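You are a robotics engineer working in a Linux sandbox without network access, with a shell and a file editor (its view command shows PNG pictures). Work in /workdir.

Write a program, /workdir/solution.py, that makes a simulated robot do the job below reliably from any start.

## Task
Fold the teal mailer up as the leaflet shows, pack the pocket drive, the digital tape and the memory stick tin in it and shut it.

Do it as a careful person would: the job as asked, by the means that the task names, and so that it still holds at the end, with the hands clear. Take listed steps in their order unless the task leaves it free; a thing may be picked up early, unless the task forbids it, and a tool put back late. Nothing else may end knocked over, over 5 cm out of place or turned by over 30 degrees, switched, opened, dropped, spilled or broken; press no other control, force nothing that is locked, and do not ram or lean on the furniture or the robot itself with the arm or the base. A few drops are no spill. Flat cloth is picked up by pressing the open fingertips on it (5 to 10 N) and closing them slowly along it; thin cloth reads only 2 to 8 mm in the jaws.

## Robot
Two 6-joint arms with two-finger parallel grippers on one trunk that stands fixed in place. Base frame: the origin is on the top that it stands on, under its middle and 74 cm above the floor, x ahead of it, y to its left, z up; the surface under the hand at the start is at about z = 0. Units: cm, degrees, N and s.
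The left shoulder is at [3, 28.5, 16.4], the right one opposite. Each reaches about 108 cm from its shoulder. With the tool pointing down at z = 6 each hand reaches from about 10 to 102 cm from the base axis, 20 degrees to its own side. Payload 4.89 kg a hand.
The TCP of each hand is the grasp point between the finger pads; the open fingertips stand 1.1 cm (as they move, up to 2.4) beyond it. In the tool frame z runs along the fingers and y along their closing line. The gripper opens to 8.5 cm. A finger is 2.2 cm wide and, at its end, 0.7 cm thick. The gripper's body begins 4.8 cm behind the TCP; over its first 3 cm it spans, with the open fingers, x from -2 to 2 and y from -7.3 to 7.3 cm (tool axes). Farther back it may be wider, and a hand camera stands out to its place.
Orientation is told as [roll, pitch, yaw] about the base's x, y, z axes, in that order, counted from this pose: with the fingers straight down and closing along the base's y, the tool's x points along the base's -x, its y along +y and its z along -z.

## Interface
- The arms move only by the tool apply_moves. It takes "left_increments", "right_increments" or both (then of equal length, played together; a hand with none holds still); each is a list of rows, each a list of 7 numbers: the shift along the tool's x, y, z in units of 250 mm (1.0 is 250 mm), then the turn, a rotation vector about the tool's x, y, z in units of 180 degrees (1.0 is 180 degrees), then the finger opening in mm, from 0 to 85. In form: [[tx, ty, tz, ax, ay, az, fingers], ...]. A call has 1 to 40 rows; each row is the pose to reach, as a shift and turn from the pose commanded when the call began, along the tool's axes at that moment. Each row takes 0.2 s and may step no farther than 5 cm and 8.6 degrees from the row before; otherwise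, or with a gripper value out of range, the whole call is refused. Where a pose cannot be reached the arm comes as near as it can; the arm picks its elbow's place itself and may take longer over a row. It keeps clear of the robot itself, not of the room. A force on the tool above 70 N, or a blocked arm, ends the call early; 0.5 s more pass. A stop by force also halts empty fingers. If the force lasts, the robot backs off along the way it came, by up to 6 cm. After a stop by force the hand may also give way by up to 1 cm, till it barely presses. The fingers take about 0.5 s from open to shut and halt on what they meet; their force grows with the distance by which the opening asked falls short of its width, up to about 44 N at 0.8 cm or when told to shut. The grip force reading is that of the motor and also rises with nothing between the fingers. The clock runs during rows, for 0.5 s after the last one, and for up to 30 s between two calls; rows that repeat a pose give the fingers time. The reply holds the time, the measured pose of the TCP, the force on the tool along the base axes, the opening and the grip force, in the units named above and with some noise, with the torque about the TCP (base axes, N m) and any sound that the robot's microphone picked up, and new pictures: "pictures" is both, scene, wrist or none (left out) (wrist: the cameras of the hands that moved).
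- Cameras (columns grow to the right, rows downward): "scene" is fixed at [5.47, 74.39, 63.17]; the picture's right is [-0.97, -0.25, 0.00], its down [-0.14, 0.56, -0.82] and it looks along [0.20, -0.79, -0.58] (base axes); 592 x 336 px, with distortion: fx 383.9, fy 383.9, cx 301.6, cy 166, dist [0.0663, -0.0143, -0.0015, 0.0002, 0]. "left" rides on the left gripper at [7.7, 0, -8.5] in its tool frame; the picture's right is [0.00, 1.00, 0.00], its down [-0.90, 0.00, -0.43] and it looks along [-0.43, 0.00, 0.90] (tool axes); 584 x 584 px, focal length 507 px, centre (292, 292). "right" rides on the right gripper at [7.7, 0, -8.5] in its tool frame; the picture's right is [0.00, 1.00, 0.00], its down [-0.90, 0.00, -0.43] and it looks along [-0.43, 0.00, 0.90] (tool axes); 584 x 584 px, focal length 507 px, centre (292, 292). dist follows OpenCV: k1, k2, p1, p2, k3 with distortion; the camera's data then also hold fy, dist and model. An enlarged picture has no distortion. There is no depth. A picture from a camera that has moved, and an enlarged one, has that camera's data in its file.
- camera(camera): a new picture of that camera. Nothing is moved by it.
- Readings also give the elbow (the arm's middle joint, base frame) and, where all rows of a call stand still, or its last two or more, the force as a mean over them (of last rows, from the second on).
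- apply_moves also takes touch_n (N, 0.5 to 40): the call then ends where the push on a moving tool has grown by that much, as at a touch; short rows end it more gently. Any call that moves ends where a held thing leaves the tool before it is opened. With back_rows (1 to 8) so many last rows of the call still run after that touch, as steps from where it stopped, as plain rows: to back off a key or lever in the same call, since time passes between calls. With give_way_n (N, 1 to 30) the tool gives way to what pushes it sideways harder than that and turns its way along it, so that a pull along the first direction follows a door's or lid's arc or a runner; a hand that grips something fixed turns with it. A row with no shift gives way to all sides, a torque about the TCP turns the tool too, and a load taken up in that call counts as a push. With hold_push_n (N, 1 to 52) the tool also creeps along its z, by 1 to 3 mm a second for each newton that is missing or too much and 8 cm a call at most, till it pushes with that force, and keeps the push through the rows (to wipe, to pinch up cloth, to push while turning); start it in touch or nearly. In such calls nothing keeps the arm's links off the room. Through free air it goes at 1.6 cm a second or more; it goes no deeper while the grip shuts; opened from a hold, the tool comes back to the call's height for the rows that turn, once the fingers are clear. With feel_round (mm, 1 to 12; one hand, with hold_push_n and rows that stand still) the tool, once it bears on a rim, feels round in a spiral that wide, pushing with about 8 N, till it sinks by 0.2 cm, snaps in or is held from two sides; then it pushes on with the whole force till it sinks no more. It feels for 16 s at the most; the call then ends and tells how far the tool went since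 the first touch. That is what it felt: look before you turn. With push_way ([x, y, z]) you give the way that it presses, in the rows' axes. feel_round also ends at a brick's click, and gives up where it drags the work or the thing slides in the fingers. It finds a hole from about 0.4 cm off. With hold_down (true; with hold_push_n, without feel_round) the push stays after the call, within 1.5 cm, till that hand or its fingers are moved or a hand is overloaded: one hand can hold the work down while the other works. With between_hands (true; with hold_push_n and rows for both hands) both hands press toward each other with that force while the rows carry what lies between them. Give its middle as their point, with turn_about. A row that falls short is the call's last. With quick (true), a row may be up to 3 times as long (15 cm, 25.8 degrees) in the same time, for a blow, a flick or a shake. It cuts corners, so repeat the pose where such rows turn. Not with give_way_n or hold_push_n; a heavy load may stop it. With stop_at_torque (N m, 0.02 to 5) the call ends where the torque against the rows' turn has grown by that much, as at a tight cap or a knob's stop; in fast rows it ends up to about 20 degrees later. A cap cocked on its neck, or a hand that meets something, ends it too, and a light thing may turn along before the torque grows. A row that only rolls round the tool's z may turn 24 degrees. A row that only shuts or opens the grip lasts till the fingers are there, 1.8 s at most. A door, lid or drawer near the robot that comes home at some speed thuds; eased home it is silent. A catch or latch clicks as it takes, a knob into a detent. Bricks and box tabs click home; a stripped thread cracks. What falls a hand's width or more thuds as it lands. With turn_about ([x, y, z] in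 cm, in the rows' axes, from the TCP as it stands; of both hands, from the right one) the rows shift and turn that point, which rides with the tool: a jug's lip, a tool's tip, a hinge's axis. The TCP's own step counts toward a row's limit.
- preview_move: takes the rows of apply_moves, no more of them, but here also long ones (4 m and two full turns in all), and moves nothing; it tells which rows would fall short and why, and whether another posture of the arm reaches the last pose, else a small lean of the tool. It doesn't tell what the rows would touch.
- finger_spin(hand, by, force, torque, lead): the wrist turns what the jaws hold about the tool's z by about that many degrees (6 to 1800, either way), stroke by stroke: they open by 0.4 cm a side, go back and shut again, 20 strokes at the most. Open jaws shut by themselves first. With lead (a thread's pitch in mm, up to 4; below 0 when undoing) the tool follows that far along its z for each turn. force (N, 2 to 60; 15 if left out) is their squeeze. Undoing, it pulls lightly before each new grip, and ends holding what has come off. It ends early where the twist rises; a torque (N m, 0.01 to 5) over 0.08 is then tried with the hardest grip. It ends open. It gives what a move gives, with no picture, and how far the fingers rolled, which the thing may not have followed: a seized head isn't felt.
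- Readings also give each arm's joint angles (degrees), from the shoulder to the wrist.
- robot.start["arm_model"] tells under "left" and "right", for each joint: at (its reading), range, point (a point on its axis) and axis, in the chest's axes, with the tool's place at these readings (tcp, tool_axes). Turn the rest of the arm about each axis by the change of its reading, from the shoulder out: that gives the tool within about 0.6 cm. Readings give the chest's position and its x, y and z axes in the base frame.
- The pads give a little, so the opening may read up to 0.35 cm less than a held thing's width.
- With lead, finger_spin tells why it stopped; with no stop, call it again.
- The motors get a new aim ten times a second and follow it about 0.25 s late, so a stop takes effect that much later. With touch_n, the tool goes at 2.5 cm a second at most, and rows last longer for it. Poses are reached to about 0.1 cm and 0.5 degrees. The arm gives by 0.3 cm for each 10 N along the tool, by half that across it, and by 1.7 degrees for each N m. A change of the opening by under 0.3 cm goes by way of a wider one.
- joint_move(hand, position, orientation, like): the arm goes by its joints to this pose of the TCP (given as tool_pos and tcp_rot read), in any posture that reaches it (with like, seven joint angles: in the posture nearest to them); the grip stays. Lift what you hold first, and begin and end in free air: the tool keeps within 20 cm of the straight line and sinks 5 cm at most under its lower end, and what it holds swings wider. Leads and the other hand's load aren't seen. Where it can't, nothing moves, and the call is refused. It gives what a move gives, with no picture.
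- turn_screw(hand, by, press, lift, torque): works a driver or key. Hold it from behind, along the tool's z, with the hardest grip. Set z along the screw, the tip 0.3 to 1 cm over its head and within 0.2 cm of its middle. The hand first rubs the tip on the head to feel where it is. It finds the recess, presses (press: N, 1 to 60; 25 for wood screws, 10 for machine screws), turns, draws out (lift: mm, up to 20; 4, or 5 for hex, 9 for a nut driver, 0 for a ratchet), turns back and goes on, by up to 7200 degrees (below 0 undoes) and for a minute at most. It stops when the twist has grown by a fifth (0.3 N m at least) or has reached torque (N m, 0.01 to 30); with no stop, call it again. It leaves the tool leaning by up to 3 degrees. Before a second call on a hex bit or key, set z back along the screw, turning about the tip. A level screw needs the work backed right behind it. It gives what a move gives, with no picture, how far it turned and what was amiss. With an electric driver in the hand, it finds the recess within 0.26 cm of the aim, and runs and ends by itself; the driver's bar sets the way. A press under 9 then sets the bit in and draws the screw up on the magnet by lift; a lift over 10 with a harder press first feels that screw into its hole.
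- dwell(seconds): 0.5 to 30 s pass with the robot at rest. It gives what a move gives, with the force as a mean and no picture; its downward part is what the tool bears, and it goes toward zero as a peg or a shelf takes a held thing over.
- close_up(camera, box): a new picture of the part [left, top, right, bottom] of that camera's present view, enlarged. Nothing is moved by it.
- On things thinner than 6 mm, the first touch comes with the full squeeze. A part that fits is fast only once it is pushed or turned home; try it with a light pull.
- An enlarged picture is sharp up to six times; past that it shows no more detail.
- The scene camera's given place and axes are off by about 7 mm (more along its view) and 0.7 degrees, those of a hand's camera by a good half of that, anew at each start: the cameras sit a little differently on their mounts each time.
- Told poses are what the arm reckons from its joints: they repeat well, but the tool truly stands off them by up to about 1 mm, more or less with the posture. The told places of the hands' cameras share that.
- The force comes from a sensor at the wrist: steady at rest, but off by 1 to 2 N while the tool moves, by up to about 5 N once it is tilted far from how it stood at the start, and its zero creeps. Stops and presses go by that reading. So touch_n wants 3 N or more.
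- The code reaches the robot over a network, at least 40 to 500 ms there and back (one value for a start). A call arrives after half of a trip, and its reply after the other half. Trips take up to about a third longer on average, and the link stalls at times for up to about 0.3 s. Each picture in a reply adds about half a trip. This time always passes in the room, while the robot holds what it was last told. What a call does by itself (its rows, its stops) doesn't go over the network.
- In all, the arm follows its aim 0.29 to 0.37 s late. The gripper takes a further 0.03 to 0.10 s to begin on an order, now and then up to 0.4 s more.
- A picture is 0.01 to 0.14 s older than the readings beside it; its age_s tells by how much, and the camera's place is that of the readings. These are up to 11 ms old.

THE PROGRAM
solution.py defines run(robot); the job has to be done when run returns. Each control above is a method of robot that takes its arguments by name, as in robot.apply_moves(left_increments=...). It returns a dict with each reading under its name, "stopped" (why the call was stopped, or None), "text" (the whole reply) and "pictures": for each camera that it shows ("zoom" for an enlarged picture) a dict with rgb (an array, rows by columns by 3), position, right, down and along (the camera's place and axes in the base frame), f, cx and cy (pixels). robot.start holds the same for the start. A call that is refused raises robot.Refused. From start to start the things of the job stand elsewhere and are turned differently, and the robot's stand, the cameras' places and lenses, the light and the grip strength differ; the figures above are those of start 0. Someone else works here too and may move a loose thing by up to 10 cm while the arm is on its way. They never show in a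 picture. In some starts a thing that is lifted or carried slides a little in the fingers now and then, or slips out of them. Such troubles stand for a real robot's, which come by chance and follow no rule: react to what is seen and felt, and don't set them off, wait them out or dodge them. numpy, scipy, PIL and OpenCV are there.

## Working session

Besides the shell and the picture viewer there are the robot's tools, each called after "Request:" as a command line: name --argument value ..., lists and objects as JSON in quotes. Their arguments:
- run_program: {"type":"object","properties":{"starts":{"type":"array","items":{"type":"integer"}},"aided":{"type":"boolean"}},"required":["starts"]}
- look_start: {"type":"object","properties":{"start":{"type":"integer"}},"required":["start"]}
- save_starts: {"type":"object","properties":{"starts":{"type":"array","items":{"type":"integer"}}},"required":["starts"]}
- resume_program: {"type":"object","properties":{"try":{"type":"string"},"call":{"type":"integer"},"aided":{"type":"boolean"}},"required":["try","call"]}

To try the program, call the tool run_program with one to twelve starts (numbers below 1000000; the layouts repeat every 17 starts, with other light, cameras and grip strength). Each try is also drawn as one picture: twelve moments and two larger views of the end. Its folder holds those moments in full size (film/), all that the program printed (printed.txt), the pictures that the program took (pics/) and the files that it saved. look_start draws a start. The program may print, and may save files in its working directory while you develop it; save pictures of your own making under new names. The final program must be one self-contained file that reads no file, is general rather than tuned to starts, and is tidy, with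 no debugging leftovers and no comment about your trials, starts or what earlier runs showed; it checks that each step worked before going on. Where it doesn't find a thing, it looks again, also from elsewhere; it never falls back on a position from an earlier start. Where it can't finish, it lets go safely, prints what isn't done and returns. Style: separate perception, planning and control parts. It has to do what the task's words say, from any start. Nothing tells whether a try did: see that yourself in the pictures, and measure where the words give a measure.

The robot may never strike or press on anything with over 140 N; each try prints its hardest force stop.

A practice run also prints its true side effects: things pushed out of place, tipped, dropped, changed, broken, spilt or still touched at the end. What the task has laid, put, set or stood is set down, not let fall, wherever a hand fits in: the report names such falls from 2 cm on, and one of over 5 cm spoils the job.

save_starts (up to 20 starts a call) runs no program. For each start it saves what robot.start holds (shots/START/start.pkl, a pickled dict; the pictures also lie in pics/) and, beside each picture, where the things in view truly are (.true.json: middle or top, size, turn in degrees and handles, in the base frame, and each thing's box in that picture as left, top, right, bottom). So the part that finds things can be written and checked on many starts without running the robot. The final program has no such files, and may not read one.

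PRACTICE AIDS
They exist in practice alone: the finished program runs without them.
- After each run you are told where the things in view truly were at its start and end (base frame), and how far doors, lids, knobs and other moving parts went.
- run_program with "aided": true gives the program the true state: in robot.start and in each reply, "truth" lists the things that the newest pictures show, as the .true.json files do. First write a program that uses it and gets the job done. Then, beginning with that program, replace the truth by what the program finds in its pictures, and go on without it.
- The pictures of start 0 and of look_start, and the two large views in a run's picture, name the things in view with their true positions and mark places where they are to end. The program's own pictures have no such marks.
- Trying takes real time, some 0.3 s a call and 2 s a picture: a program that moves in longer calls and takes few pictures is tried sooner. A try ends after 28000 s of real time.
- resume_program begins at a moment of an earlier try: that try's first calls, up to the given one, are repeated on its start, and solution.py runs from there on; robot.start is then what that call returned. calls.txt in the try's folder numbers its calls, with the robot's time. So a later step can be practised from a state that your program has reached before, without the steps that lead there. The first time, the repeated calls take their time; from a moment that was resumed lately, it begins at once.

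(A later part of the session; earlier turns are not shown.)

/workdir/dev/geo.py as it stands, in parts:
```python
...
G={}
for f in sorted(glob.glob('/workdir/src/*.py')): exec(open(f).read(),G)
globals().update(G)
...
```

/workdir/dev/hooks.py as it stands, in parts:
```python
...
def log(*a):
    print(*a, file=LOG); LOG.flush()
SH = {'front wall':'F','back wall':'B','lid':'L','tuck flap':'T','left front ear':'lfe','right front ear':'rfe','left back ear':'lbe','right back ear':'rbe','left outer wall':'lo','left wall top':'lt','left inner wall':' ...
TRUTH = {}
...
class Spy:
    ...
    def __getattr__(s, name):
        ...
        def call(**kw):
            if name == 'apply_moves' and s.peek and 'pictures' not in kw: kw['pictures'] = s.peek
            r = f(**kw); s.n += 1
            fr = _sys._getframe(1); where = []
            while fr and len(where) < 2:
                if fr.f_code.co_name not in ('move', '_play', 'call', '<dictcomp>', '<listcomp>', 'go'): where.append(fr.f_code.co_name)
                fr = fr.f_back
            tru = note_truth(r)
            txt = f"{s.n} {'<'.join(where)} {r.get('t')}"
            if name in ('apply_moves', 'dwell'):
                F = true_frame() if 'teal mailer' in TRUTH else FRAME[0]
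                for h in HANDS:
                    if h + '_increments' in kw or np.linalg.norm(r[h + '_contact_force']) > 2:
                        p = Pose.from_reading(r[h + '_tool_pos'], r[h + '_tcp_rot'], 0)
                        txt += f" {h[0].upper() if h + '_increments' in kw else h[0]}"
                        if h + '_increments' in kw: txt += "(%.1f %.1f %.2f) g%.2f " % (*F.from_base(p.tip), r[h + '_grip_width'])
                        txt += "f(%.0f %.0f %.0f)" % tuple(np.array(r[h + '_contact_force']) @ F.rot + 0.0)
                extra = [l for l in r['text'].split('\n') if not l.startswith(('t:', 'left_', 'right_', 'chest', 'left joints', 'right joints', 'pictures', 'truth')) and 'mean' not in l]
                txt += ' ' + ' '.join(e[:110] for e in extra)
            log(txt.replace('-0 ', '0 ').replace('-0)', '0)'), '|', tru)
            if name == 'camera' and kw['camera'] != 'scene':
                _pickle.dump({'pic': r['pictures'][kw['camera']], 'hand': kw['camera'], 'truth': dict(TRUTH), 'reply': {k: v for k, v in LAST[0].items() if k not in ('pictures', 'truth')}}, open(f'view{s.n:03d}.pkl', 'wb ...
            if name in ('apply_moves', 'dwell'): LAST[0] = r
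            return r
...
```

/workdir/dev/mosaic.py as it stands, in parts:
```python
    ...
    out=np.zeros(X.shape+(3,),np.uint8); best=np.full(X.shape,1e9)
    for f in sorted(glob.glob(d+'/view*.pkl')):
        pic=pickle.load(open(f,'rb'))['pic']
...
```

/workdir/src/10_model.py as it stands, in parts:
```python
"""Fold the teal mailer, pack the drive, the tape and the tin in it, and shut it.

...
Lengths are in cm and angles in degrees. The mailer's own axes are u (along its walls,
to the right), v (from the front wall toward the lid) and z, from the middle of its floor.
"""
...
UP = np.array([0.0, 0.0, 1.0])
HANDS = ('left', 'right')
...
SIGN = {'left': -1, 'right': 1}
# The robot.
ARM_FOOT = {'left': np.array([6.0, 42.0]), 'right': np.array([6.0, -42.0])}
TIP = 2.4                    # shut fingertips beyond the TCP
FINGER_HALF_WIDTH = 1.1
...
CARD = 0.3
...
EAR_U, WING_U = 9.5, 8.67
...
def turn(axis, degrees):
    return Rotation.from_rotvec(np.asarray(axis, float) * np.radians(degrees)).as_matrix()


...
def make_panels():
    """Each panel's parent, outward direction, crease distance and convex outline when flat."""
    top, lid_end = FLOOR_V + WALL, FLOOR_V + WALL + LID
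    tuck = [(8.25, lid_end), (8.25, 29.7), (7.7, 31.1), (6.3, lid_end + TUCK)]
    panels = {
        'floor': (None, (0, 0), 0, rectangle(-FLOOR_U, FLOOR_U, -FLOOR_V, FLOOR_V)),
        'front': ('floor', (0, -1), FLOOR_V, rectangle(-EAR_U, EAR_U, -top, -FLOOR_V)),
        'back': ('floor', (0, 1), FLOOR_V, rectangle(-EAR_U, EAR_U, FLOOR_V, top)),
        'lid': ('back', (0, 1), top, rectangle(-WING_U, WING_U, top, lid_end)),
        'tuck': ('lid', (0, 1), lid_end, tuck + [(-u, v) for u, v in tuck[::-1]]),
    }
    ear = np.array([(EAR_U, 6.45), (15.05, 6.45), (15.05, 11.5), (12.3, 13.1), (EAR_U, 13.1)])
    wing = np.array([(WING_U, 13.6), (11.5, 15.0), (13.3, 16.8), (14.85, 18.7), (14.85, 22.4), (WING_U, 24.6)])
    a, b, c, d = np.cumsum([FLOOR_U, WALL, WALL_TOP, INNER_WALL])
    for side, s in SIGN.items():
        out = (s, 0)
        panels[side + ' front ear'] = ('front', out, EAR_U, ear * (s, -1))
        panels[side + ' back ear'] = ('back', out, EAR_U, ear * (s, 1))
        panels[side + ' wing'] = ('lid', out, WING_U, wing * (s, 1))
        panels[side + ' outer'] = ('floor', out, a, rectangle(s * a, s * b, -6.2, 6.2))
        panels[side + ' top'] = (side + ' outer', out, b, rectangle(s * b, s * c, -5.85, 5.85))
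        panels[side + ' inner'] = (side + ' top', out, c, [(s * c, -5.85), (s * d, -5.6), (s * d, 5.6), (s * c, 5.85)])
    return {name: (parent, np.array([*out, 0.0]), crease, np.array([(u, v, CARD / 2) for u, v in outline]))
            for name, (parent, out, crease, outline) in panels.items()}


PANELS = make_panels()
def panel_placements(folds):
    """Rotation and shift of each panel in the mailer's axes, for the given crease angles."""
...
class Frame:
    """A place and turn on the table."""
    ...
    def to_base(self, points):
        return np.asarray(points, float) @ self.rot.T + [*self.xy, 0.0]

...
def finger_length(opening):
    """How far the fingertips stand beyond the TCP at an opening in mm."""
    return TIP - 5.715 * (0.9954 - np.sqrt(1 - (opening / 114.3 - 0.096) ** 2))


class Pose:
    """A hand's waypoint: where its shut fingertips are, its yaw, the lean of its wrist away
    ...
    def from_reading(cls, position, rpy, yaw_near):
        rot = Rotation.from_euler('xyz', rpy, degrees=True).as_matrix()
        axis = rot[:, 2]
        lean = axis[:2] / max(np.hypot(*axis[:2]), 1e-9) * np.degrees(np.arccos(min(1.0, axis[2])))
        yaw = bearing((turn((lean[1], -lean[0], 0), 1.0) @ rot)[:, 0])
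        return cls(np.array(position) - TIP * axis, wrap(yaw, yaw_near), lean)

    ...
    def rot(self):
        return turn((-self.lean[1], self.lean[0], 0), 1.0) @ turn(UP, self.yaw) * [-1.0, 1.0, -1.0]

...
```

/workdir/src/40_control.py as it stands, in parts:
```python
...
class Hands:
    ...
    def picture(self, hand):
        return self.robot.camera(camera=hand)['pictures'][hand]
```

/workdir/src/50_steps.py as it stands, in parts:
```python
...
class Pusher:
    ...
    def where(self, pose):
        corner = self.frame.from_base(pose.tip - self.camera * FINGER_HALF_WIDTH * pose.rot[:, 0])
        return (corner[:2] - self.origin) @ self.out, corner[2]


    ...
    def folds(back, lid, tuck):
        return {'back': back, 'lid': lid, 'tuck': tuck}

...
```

View /workdir/tmp/v.png

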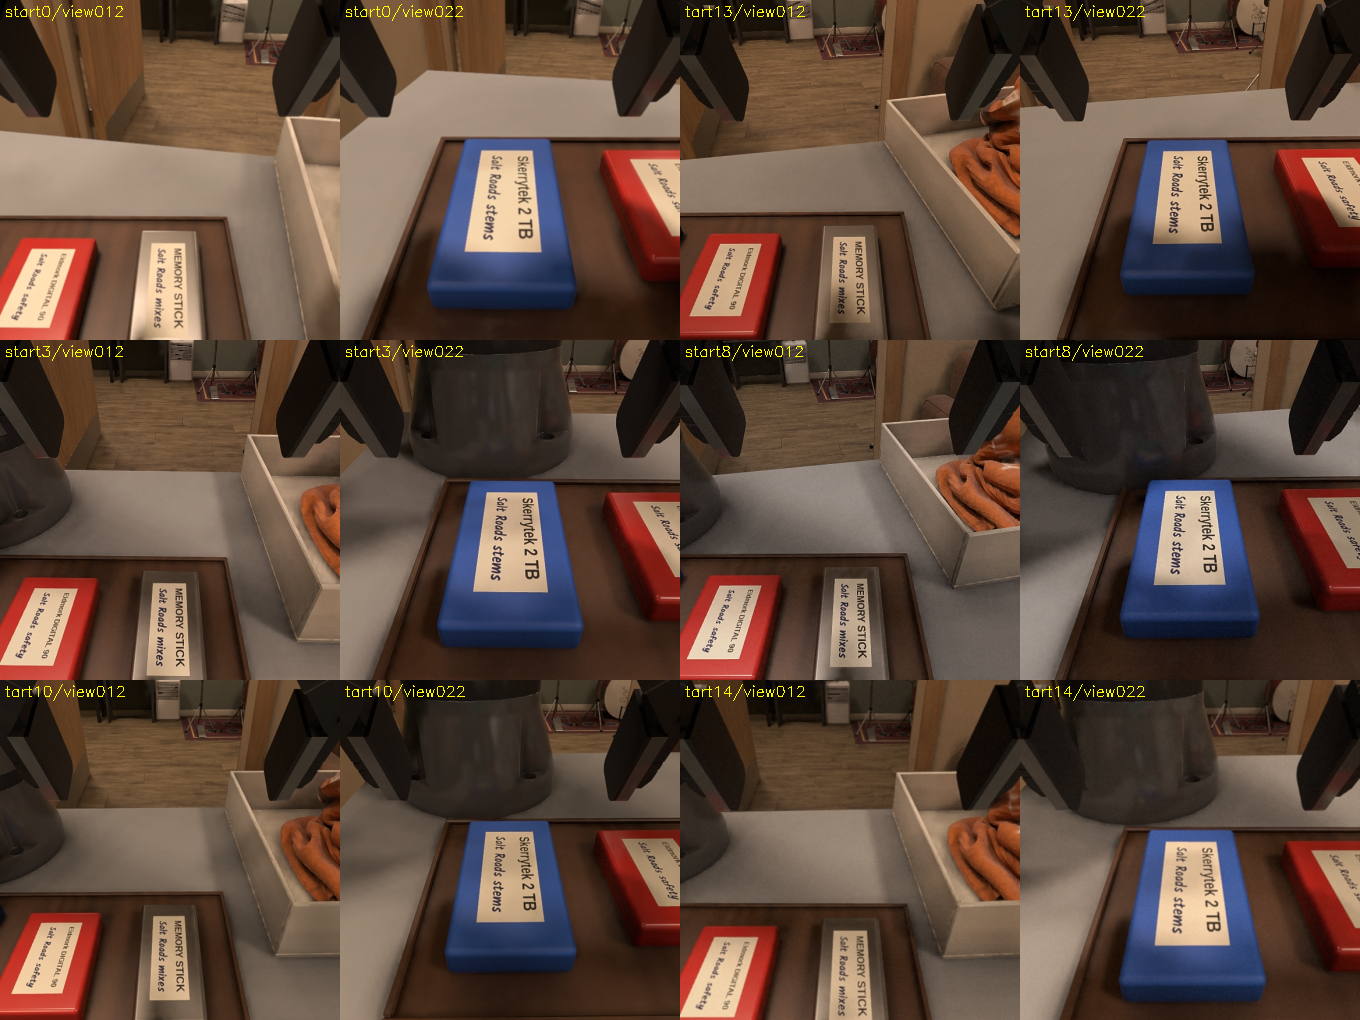

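```bash
cd /workdir; cp -r src dev/src_v1; python - <<'EOF'
s=open('src/10_model.py').read()
s=s.replace('''ARM_FOOT = {'left': np.array([6.0, 42.0]), 'right': np.array([6.0, -42.0])}
''','''SHOULDER = {'left': np.array([6.0, 42.0, 16.4]), 'right': np.array([6.0, -42.0, 16.4])}
UPPER_ARM, FOREARM, WRIST_OFFSET, HAND_LENGTH = 42.5, 39.2, 13.4, 26.6
POST = np.array([(0, 0, 2, 4.4), (0, 0, 6, 4.4), (4.2, 0, 11, 3.2), (0, 0, 11, 3.5), (-5, 0, 11, 3.5),
                 (-1, 0, 16, 2.5), (-2, 0, 20, 2.5), (-4, 0, 25, 3), (-6, 0, 30, 3)], float)
ARM_FEET = np.array([(*SHOULDER[hand][:2], z, 7.6) for hand in HANDS for z in (0, 8, 16)])
TRUNK = np.vstack([POST, ARM_FEET])   # balls: x, y, z, radius
''')
s=s.rstrip()+'''


def arm_balls(hand, tips, rots, grips):
    """Balls round a hand and its forearm for a row of poses, and the angle of its last joint."""
    s, count = SIGN[hand], len(tips)
    half, short = np.asarray(grips) / 20, TIP - finger_length(np.asarray(grips))
    fingers = [(0, side * (half + y), short + h, r) for side in (-1, 1)
               for y, h, r in ((0.3, 1.0, 1.3), (0.6, 3.0, 1.5), (1.7, 5.0, 1.9))]
    body = [(0, -5.3, 9.5, 2), (0, 5.3, 9.5, 2), (0, 0, 9.5, 3), (8, 0, 12.4, 2.6), (-3.8, 0, 12.5, 2),
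            (0, 0, 14, 4), (0, 0, 20, 4), (0, 0, HAND_LENGTH, 4.5)]
    local = np.array([np.broadcast_arrays(*ball, half)[:4] for ball in fingers + body]).transpose(2, 0, 1)
    centres = tips[:, None] + np.einsum('nij,nkj->nki', rots, local[..., :3] * (1, 1, -1))
    wrist = centres[:, -1] - SHOULDER[hand]
    spread = np.maximum(np.hypot(wrist[:, 0], wrist[:, 1]), WRIST_OFFSET)
    swing = np.arctan2(wrist[:, 1], wrist[:, 0]) - s * np.arcsin(WRIST_OFFSET / spread)
    across = np.stack([-np.sin(swing), np.cos(swing), np.zeros(count)], 1)
    ahead = np.cross(rots[:, :, 2], across)
    ahead /= np.linalg.norm(ahead, axis=1, keepdims=True)
    knuckle = wrist - 10 * ahead
    cuff = knuckle - s * WRIST_OFFSET * across
    span = np.linalg.norm(cuff, axis=1, keepdims=True)
    along = (span ** 2 + UPPER_ARM ** 2 - FOREARM ** 2) / (2 * span)
    elbow = (along * cuff + np.sqrt(np.maximum(UPPER_ARM ** 2 - along ** 2, 0)) * np.cross(cuff, across)) / span
    arm = np.stack([knuckle, (knuckle + cuff) / 2] + [cuff + part * (elbow - cuff) for part in (0, 0.2, 0.4, 0.6, 0.8, 1)], 1)
    balls = np.concatenate([np.concatenate([centres, local[..., 3:]], 2),
                            np.concatenate([arm + SHOULDER[hand], np.full(arm.shape[:2] + (1,), 5.0)], 2)], 1)
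    roll = np.degrees(np.arctan2(np.sum(rots[:, :, 1] * ahead, 1), -np.sum(rots[:, :, 0] * ahead, 1)))
    return balls, roll


'''
open('src/10_model.py','w').write(s)
EOF
cat > src/20_perception.py <<'EOF'
# ======================================================================================
# Perception
# ======================================================================================

class View:
    """A picture of a hand's camera. `mount` is how far that camera sits off its told place
    (turn and shift in its own axes); `blockers` are balls round the robot's own parts."""

    def __init__(self, picture, hand, mount, blockers):
        self.hand, self.mount = hand, mount
        self.told_axes = np.array([picture['right'], picture['down'], picture['along']], float).T
        self.told_place = np.array(picture['position'], float)
        self.focal, self.centre = picture['f'], np.array([picture['cx'], picture['cy']]) - 0.5
        self.rgb = cv2.GaussianBlur(np.asarray(picture['rgb'], np.float32), (0, 0), 0.8)
        red, green, blue = cv2.split(self.rgb + 4)
        self.teal = (green > 1.3 * red) & (green > 0.92 * blue)
        self.greenness = green - red
        hidden = np.zeros(red.shape, np.uint8)
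        depths = (blockers[:, :3] - self.place) @ self.axes[:, 2]
        for ball, depth in zip(blockers, depths):
            if depth > 1.5 * ball[3]:
                fill(hidden, self.project(ball[:3] + 1.15 * ball[3] * BALL_SKIN))
        self.seen = (hidden == 0) | self.teal

    @property
    def axes(self):
        return self.told_axes @ turn(self.mount[:3], 1.0)

    @property
    def place(self):
        return self.told_place + self.told_axes @ self.mount[3:]

    def project(self, points):
        local = (points - self.place) @ self.axes
        return self.centre + self.focal * local[..., :2] / np.maximum(local[..., 2:], 1.0)


BALL_SKIN = np.array([d / np.linalg.norm(d) for d in itertools.product((-1, 0, 1), repeat=3) if any(d)])


def fill(mask, pixels, value=1):
    corners = np.round(np.clip(pixels, -2e4, 2e4) * 16).astype(np.int32)
    cv2.fillConvexPoly(mask, cv2.convexHull(corners), value, shift=4)


def sample(image, pixels):
    """The image's values at these pixels; 0 outside it."""
    return ndimage.map_coordinates(np.asarray(image, np.float32), [pixels[..., 1], pixels[..., 0]], order=1)


def from_above(view, image, grid):
    """The image as it would lie on the points of `grid`."""
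    return cv2.remap(np.asarray(image, np.float32), view.project(grid).astype(np.float32), None, cv2.INTER_LINEAR)


def rim_samples():
    """Points along each panel's rim when flat: the panel's number, the point, the way out."""
    rows = []
    for number, (_, _, _, outline) in enumerate(PANELS.values()):
        for a, b in zip(outline, np.roll(outline, -1, 0)):
            length = np.linalg.norm(b - a)
            out = np.cross(b - a, UP) / length
            out *= np.sign(out @ (a - outline.mean(0)))
            count = int(length / 0.8)
            rows += [(number, *(a + (b - a) * (k + 1) / (count + 1)), *out) for k in range(count)]
    rows = np.array(rows)
    return rows[:, 0].astype(int), rows[:, 1:4], rows[:, 4:]


RIM_PANEL, RIM_POINT, RIM_OUT = rim_samples()


class Mailer:
    """Where the mailer lies and how its creases stand."""

    def __init__(self, frame, folds):
        self.frame, self.folds = frame, dict(folds)
        placed = panel_placements(folds)
        self.rots = frame.rot @ np.array([placed[name][0] for name in PANELS])
        self.shifts = frame.to_base([placed[name][1] for name in PANELS])

    def place(self, panels, points):
        return np.einsum('nij,nj->ni', self.rots[panels], points) + self.shifts[panels]

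    def facing(self, view):
        """For each panel, the step from its middle layer to the face that the view sees."""
        return np.sign(np.sum((view.place - self.shifts) * self.rots[:, :, 2], 1))[:, None] * UP * CARD / 2

    def silhouette(self, view, step=1):
        mask = np.zeros(view.teal[::step, ::step].shape, np.uint8)
        corners = [(outline + face) @ rot.T + shift
                   for (*_, outline), face, rot, shift in zip(PANELS.values(), self.facing(view), self.rots, self.shifts)]
        pixels = view.project(np.vstack(corners)) / step
        for polygon in np.split(pixels, np.cumsum([len(c) for c in corners])[:-1]):
            fill(mask, polygon)
        return mask > 0


def overlap(mailer, views, step=4):
    """How well the model's silhouettes cover the teal in the pictures, from 0 to 1."""
    both = either = 0
    for view in views:
        model, teal = mailer.silhouette(view, step) & view.seen[::step, ::step], view.teal[::step, ::step]
        both, either = both + np.sum(model & teal), either + np.sum(model | teal)
    return both / max(either, 1)


def match_edges(mailer, view, reach):
    """Pairs points of the model's silhouette with the nearest teal edge within `reach` cm."""
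    points = RIM_POINT + mailer.facing(view)[RIM_PANEL]
    world = mailer.place(RIM_PANEL, points)
    pixels = view.project(world)
    along = view.project(mailer.place(RIM_PANEL, points + 0.1 * np.cross(RIM_OUT, UP))) - pixels
    outward = view.project(mailer.place(RIM_PANEL, points + 0.1 * RIM_OUT)) - pixels
    normals = along[:, ::-1] * (1, -1) / np.maximum(np.linalg.norm(along, axis=1, keepdims=True), 1e-9)
    normals *= np.where(np.sum(normals * outward, 1, keepdims=True) < 0, -1, 1)
    scale = view.focal / np.linalg.norm(world - view.place, axis=1, keepdims=True)
    open_ground = view.seen & ~mailer.silhouette(view)
    rim = np.all([sample(open_ground, pixels + normals * np.maximum(2.5, way * scale)) > 0.9 for way in (0.2, 0.7)], 0)
    ways = np.linspace(-reach, reach, 41)
    lines = pixels[:, None] + ways[:, None] * (normals * scale)[:, None]
    inner, outer = lines - 1.5 * normals[:, None], lines + 1.5 * normals[:, None]
    crossing = (sample(view.teal, 2 * inner - lines) > 0.5) & (sample(view.seen & ~view.teal, 2 * outer - lines) > 0.5)
    drop = np.maximum(sample(view.greenness, inner) - sample(view.greenness, outer), 0) * crossing
    best = np.argmax(drop * (1 - 0.5 * np.abs(ways) / reach), 1)
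    found = rim & (drop.max(1) > 0)
    targets = lines[np.arange(len(lines)), best]
    return RIM_PANEL[found], points[found], targets[found], (normals / scale)[found]


def refine(mailer, views, loose=None, calibrate=False, reaches=(1.6, 0.8, 0.4)):
    """Fits the mailer's place to the edges of its silhouettes, with the creases in `loose`
    ({name: likely error}) and, if asked, the mounts of the cameras."""
    loose = loose or {}
    mounts = list({view.hand: view.mount for view in views}.values()) if calibrate else []
    prior = np.r_[mailer.frame.xy, mailer.frame.yaw, [mailer.folds.get(name, 0.0) for name in loose], np.zeros(6 * len(mounts))]
    spread = np.r_[5, 5, 10, list(loose.values()), np.full(6 * len(mounts), 0.4)]
    values = np.concatenate([prior[:3 + len(loose)], *mounts])

    def build(values):
        for mount, error in zip(mounts, values[3 + len(loose):].reshape(-1, 6)):
            mount[:] = error
        return Mailer(Frame(*values[:3]), {**mailer.folds, **dict(zip(loose, values[3:]))})

    def misfit(values, pairs):
        model = build(values)
        gaps = [np.sum((view.project(model.place(panels, points)) - targets) * normals, 1)
                for view, (panels, points, targets, normals) in zip(views, pairs)]
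        gaps = np.concatenate(gaps) / 0.08
        return np.r_[0.4 * np.sign(gaps) * np.sqrt(np.log1p(gaps ** 2)), (values - prior) / spread]

    for reach in reaches:
        pairs = [match_edges(build(values), view, reach) for view in views]
        values = optimize.least_squares(misfit, values, args=(pairs,), x_scale=spread, max_nfev=12).x
    return build(values)


EOF
cat > dev/data.py <<'EOF'
"""Offline access to saved views."""
import glob,pickle,time,sys,numpy as np,cv2
G={}
for f in sorted(glob.glob('/workdir/src/*.py')): exec(compile(open(f).read(),f,'exec'),G)
globals().update({k:v for k,v in G.items() if not k.startswith('__')})
np.set_printoptions(suppress=True,precision=2,linewidth=200)
NAMES={'front':'front wall','back':'back wall','lid':'lid','tuck':'tuck flap'}
for s in ('left','right'):
    NAMES.update({f'{s} front ear':f'{s} front ear',f'{s} back ear':f'{s} back ear',f'{s} wing':f'{s} lid wing',f'{s} outer':f'{s} outer wall',f'{s} top':f'{s} wall top',f'{s} inner':f'{s} inner wall'})
def load(f,mounts=None):
    d=pickle.load(open(f,'rb')); r=d['reply']; balls=[TRUNK]
    for h in HANDS:
        p=Pose.from_reading(r[h+'_tool_pos'],r[h+'_tcp_rot'],0)
        balls.append(arm_balls(h,p.tip[None],p.rot[None],[min(85,10*r[h+'_grip_width'])])[0][0])
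    m=mounts[d['hand']] if mounts else np.array(d.get('mount',np.zeros(6)))
    v=View(d['pic'],d['hand'],m,np.vstack(balls)); v.truth=d['truth']; v.file=f; v.reply=r
    return v
def true_mailer(v):
    m=v.truth['teal mailer']
    return Mailer(Frame(*m['centre'][:2],m['yaw']),{k:v.truth['teal mailer '+n]['now'] for k,n in NAMES.items() if 'teal mailer '+n in v.truth})
def draw(v,mailer=None,gain=1.3):
    im=np.clip(v.rgb[:,:,::-1]*gain,0,255).astype(np.uint8).copy(); im[~v.seen]=im[~v.seen]//2+np.array([60,0,60],np.uint8)
    if mailer:
        for (*_,o),face,rot,sh in zip(PANELS.values(),mailer.facing(v),mailer.rots,mailer.shifts):
            cv2.polylines(im,[np.round(np.clip(v.project((o+face)@rot.T+sh),-2e4,2e4)*16).astype(np.int32)],True,(0,255,255),1,cv2.LINE_AA,4)
    return im
def sheet(ims,cols,w,out='/workdir/tmp/v.png',names=None):
    ims=[cv2.resize(im,(w,w*im.shape[0]//im.shape[1]),interpolation=cv2.INTER_AREA) for im in ims]
    for im,n in zip(ims,names or []): cv2.putText(im,n,(4,14),0,0.45,(0,255,255))
    ims+=[ims[0]*0]*(-len(ims)%cols)
    cv2.imwrite(out,np.vstack([np.hstack(ims[i:i+cols]) for i in range(0,len(ims),cols)]))
def survey_views(d):
    mounts={h:np.zeros(6) for h in HANDS}
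    return [load(f,mounts) for f in sorted(glob.glob(d+'/view*.pkl'))[:6]],mounts
SURVEYS=sorted(glob.glob('/workdir/runs/032_*')+glob.glob('/workdir/runs/014_*'))
EOF
cat > tmp/t.py <<'EOF'
import sys; sys.path.insert(0,'dev')
from data import *
acc=0;cnt=0
U,V=np.meshgrid(np.arange(-26,26,0.04),np.arange(33,-15,-0.04))
for d in SURVEYS:
    vs,mounts=survey_views(d); T=true_mailer(vs[0]); t=time.time()
    M=refine(Mailer(Frame(*(T.frame.xy+0.5),T.frame.yaw+1),{}),vs,calibrate=True)
    print(d[-11:],M.frame.xy-T.frame.xy,round(M.frame.yaw-T.frame.yaw,2),mounts['left'],mounts['right'],round(overlap(M,vs),3),round(time.time()-t,1))
    g=M.frame.to_base(np.stack([U,V,0*U+0.3],-1))
    for v in vs[2:]:
        w=from_above(v,v.seen,g); acc=acc+from_above(v,v.rgb,g)*w[...,None]; cnt=cnt+w
im=np.clip(acc/np.maximum(cnt,1)[...,None]*1.6,0,255).astype(np.uint8)[:,:,::-1].copy()
cv2.imwrite('tmp/blank.png',im)
for *_,o in PANELS.values(): cv2.polylines(im,[np.round(np.stack([(o[:,0]+26)/0.04,(33-o[:,1])/0.04],1)).astype(np.int32)],True,(0,255,255))
cv2.imwrite('tmp/m.png',im)
sheet([draw(v,M) for v in vs],3,440)
EOF
python tmp/t.py
```

```text
/014_start1 [ 0.03 -0.03] 0.18 [ 0.04 -0.27 -0.13  0.25 -0.17 -0.63] [ 0.07  0.08  0.12 -0.64 -0.03  0.49] 0.94 0.7
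/014_start6 [ 0.2  -0.13] 0.26 [-0.18 -0.02  0.07 -0.06  0.04 -0.07] [ 0.22  0.11  0.28  0.03 -0.04 -0.14] 0.955 0.7
/014_start7 [ 0.   -0.01] 0.34 [-0.05 -0.19  0.29  0.3  -0.13  0.89] [ 0.05 -0.02  0.33  0.08 -0.19 -0.52] 0.944 0.7
/032_start0 [ 0.2 -0. ] -0.29 [-0.38  0.13 -0.02 -0.29 -0.25  0.13] [ 0.08 -0.05  0.1   0.1   0.04  0.63] 0.956 0.5
032_start10 [ 0.07 -0.  ] 0.43 [ 0.29 -0.23 -0.42  0.19 -0.01 -1.02] [-0.33  0.13  0.3  -0.23  0.3   0.5 ] 0.943 0.5
032_start13 [ 0.   -0.09] 0.01 [-0.24 -0.03 -0.11 -0.21 -0.37  0.26] [ 0.61  0.22  0.12 -0.18  0.27 -0.61] 0.957 0.5
032_start14 [-0.07  0.14] -0.16 [-0.03 -0.18  0.21  0.17  0.85  0.17] [-0.23  0.14  0.21  0.16 -0.33 -0.64] 0.941 0.5
/032_start2 [ 0.22 -0.06] 0.03 [-0.08 -0.11 -0.06  0.28 -0.11  0.16] [-0.25 -0.38  0.19 -0.34  0.14 -0.63] 0.954 0.7
/032_start3 [0.07 0.09] 0.14 [ 0.18  0.23 -0.32 -0.07  0.18  0.18] [-0.07  0.31  0.08  0.21  0.07  0.26] 0.945 0.5
/032_start5 [0.05 0.01] 0.69 [-0.09  0.38  0.12  0.01 -0.06  0.23] [ 0.58  0.04 -0.31  0.03 -0.08 -0.01] 0.942 0.5
/032_start8 [ 0.11 -0.01] -0.2 [ 0.05  0.46  0.24 -0.21 -0.11 -0.07] [-0.13 -0.15  0.24 -0.06 -0.16 -1.13] 0.938 0.7
```

View /workdir/tmp/m.png

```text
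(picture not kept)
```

View /workdir/tmp/v.png

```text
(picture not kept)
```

```bash
cd /workdir
python - <<'EOF'
s=open('src/10_model.py').read()
s=s.replace("(12.3, 13.1), (EAR_U, 13.1)","(12.3, 13.0), (EAR_U, 13.0)").replace("(WING_U, 13.6), (11.5, 15.0), (13.3, 16.8)","(WING_U, 13.5), (11.5, 14.8), (13.3, 16.5)")
s=s.replace("(4.2, 0, 11, 3.2), (0, 0, 11, 3.5), (-5, 0, 11, 3.5)","(4.6, 0, 11.5, 3.3), (0, 0, 11.5, 3.5), (-5, 0, 11.5, 3.5)")
open('src/10_model.py','w').write(s)
s=open('src/20_perception.py').read()
s=s.replace("np.full(6 * len(mounts), 0.4)]","[0.4, 0.4, 0.4, 0.4, 0.4, 0.7] * len(mounts)]")
open('src/20_perception.py','w').write(s)
EOF
cat > tmp/t.py <<'EOF'
import sys; sys.path.insert(0,'dev')
from data import *
U,V=np.meshgrid(np.arange(-7,7,0.04),np.arange(4.5,-4.5,-0.04))
acc={};ex=[]
for d in SURVEYS:
    vs,mounts=survey_views(d); T=true_mailer(vs[0])
    M=refine(T,vs,calibrate=True)
    pickle.dump((mounts,M.frame.xy,M.frame.yaw),open(d+'/cal.pkl','wb'))
    vs=[load(f,mounts) for f in sorted(glob.glob(d+'/view*.pkl'))]
    for n in ('pocket drive','digital tape','memory stick tin'):
        t=vs[-1].truth[n]; I=Frame(*t['centre'][:2],t['yaw'])
        g=I.to_base(np.stack([U,V,0*U+0.5+t['size'][2]],-1))
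        for v in vs:
            w=from_above(v,v.seen,g)
            if w.mean()>0.95:
                im=from_above(v,v.rgb,g); acc.setdefault(n,[]).append(im)
ims=[]
rng=np.random.default_rng(0)
for n,a in acc.items():
    m=np.mean(a,0); print(n,len(a)); L=np.log(m+4)
    for ax,c in ((0,U[0]),(1,V[:,0])):
        p=(L[90:135].mean(0) if ax==0 else L[:,120:230].mean(1)); gr=np.abs(np.gradient(p,axis=0)).sum(1)
        k=[i for i in range(2,len(gr)-2) if gr[i]==gr[max(0,i-5):i+6].max() and gr[i]>0.25*gr.max()]; print('  ',c[k])
    ims.append(m)
ims.append(ims[0]*0)
for n,k in zip(acc,(4,4,16)): ims+=[acc[n][i] for i in rng.choice(len(acc[n]),k,replace=False)]
sheet([np.clip(i[:,:,::-1],0,255).astype(np.uint8) for i in ims],4,260)
EOF
python tmp/t.py
```

```text
digital tape 22
   [-5.64 -5.24 -3.76 -3.04  2.84  3.92]
   [ 2.78  1.7   1.02  0.66 -0.38 -0.78 -1.7  -2.82]
memory stick tin 32
   [-5.44 -4.6  -3.6   4.72]
   [ 2.22  1.3   0.98  0.5  -0.34 -0.7  -1.26 -2.26]
pocket drive 11
   [-5.68 -5.28 -4.   -3.72  0.32  1.16  1.88  3.68  5.2   5.88]
   [ 2.74  1.54  1.06  0.62 -0.5  -0.9  -1.62 -1.9  -2.74 -4.14 -4.38]Traceback (most recent call last):
  File "/workdir/tmp/t.py", line 26, in <module>
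    for n,k in zip(acc,(4,4,16)): ims+=[acc[n][i] for i in rng.choice(len(acc[n]),k,replace=False)]
                                                           ~~~~~~~~~~^^^^^^^^^^^^^^^^^^^^^^^^^^^^^
  File "numpy/random/_generator.pyx", line 920, in numpy.random._generator.Generator.choice
ValueError: Cannot take a larger sample than population when replace is False
```

View /workdir/tmp/v.png

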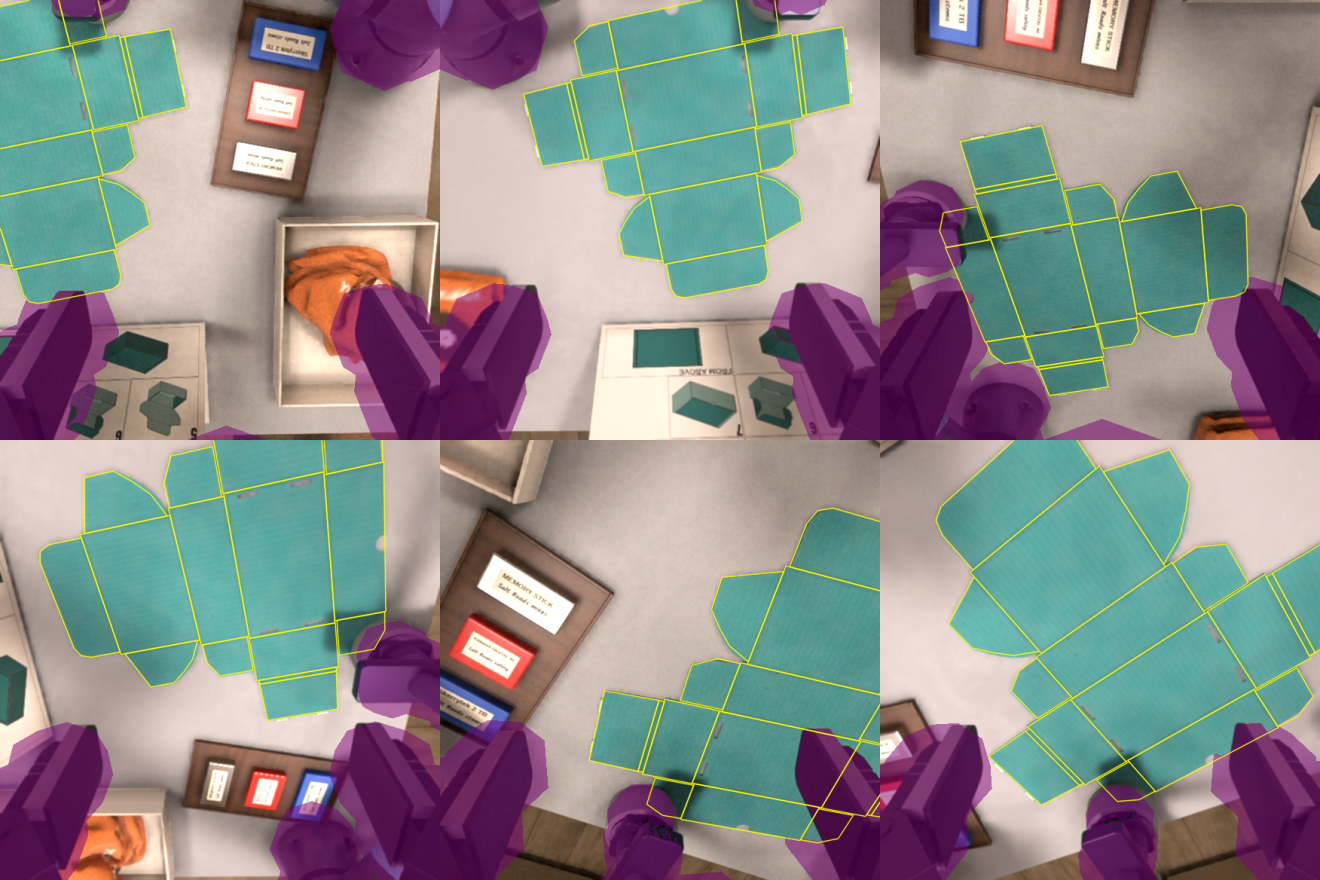

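```bash
cd /workdir; sed -i 's/w=from_above(v,v.seen,g)$/w=from_above(v,v.seen,g)[50:175,60:290]/; s/w.mean()>0.95/w.mean()>0.8/; s/acc={};ex/acc={"pocket drive":[],"digital tape":[],"memory stick tin":[]};ex/' tmp/t.py; python tmp/t.py
```

```text
pocket drive 27
   [-6.32 -6.   -5.24 -3.92  3.52  4.04  5.24]
   [ 3.18  2.7   1.58  1.02  0.62 -0.5  -0.9  -1.58 -2.74 -4.38]
digital tape 56
   [-6.04 -4.   -3.04  2.84  4.08]
   [ 2.78  1.66  1.06 -0.42 -0.74 -1.62 -2.78]
memory stick tin 51
   [-6.   -4.56 -3.56  3.48  4.76]
   [ 2.26  1.3   0.98  0.5  -0.34 -0.7  -1.26 -2.22]
```

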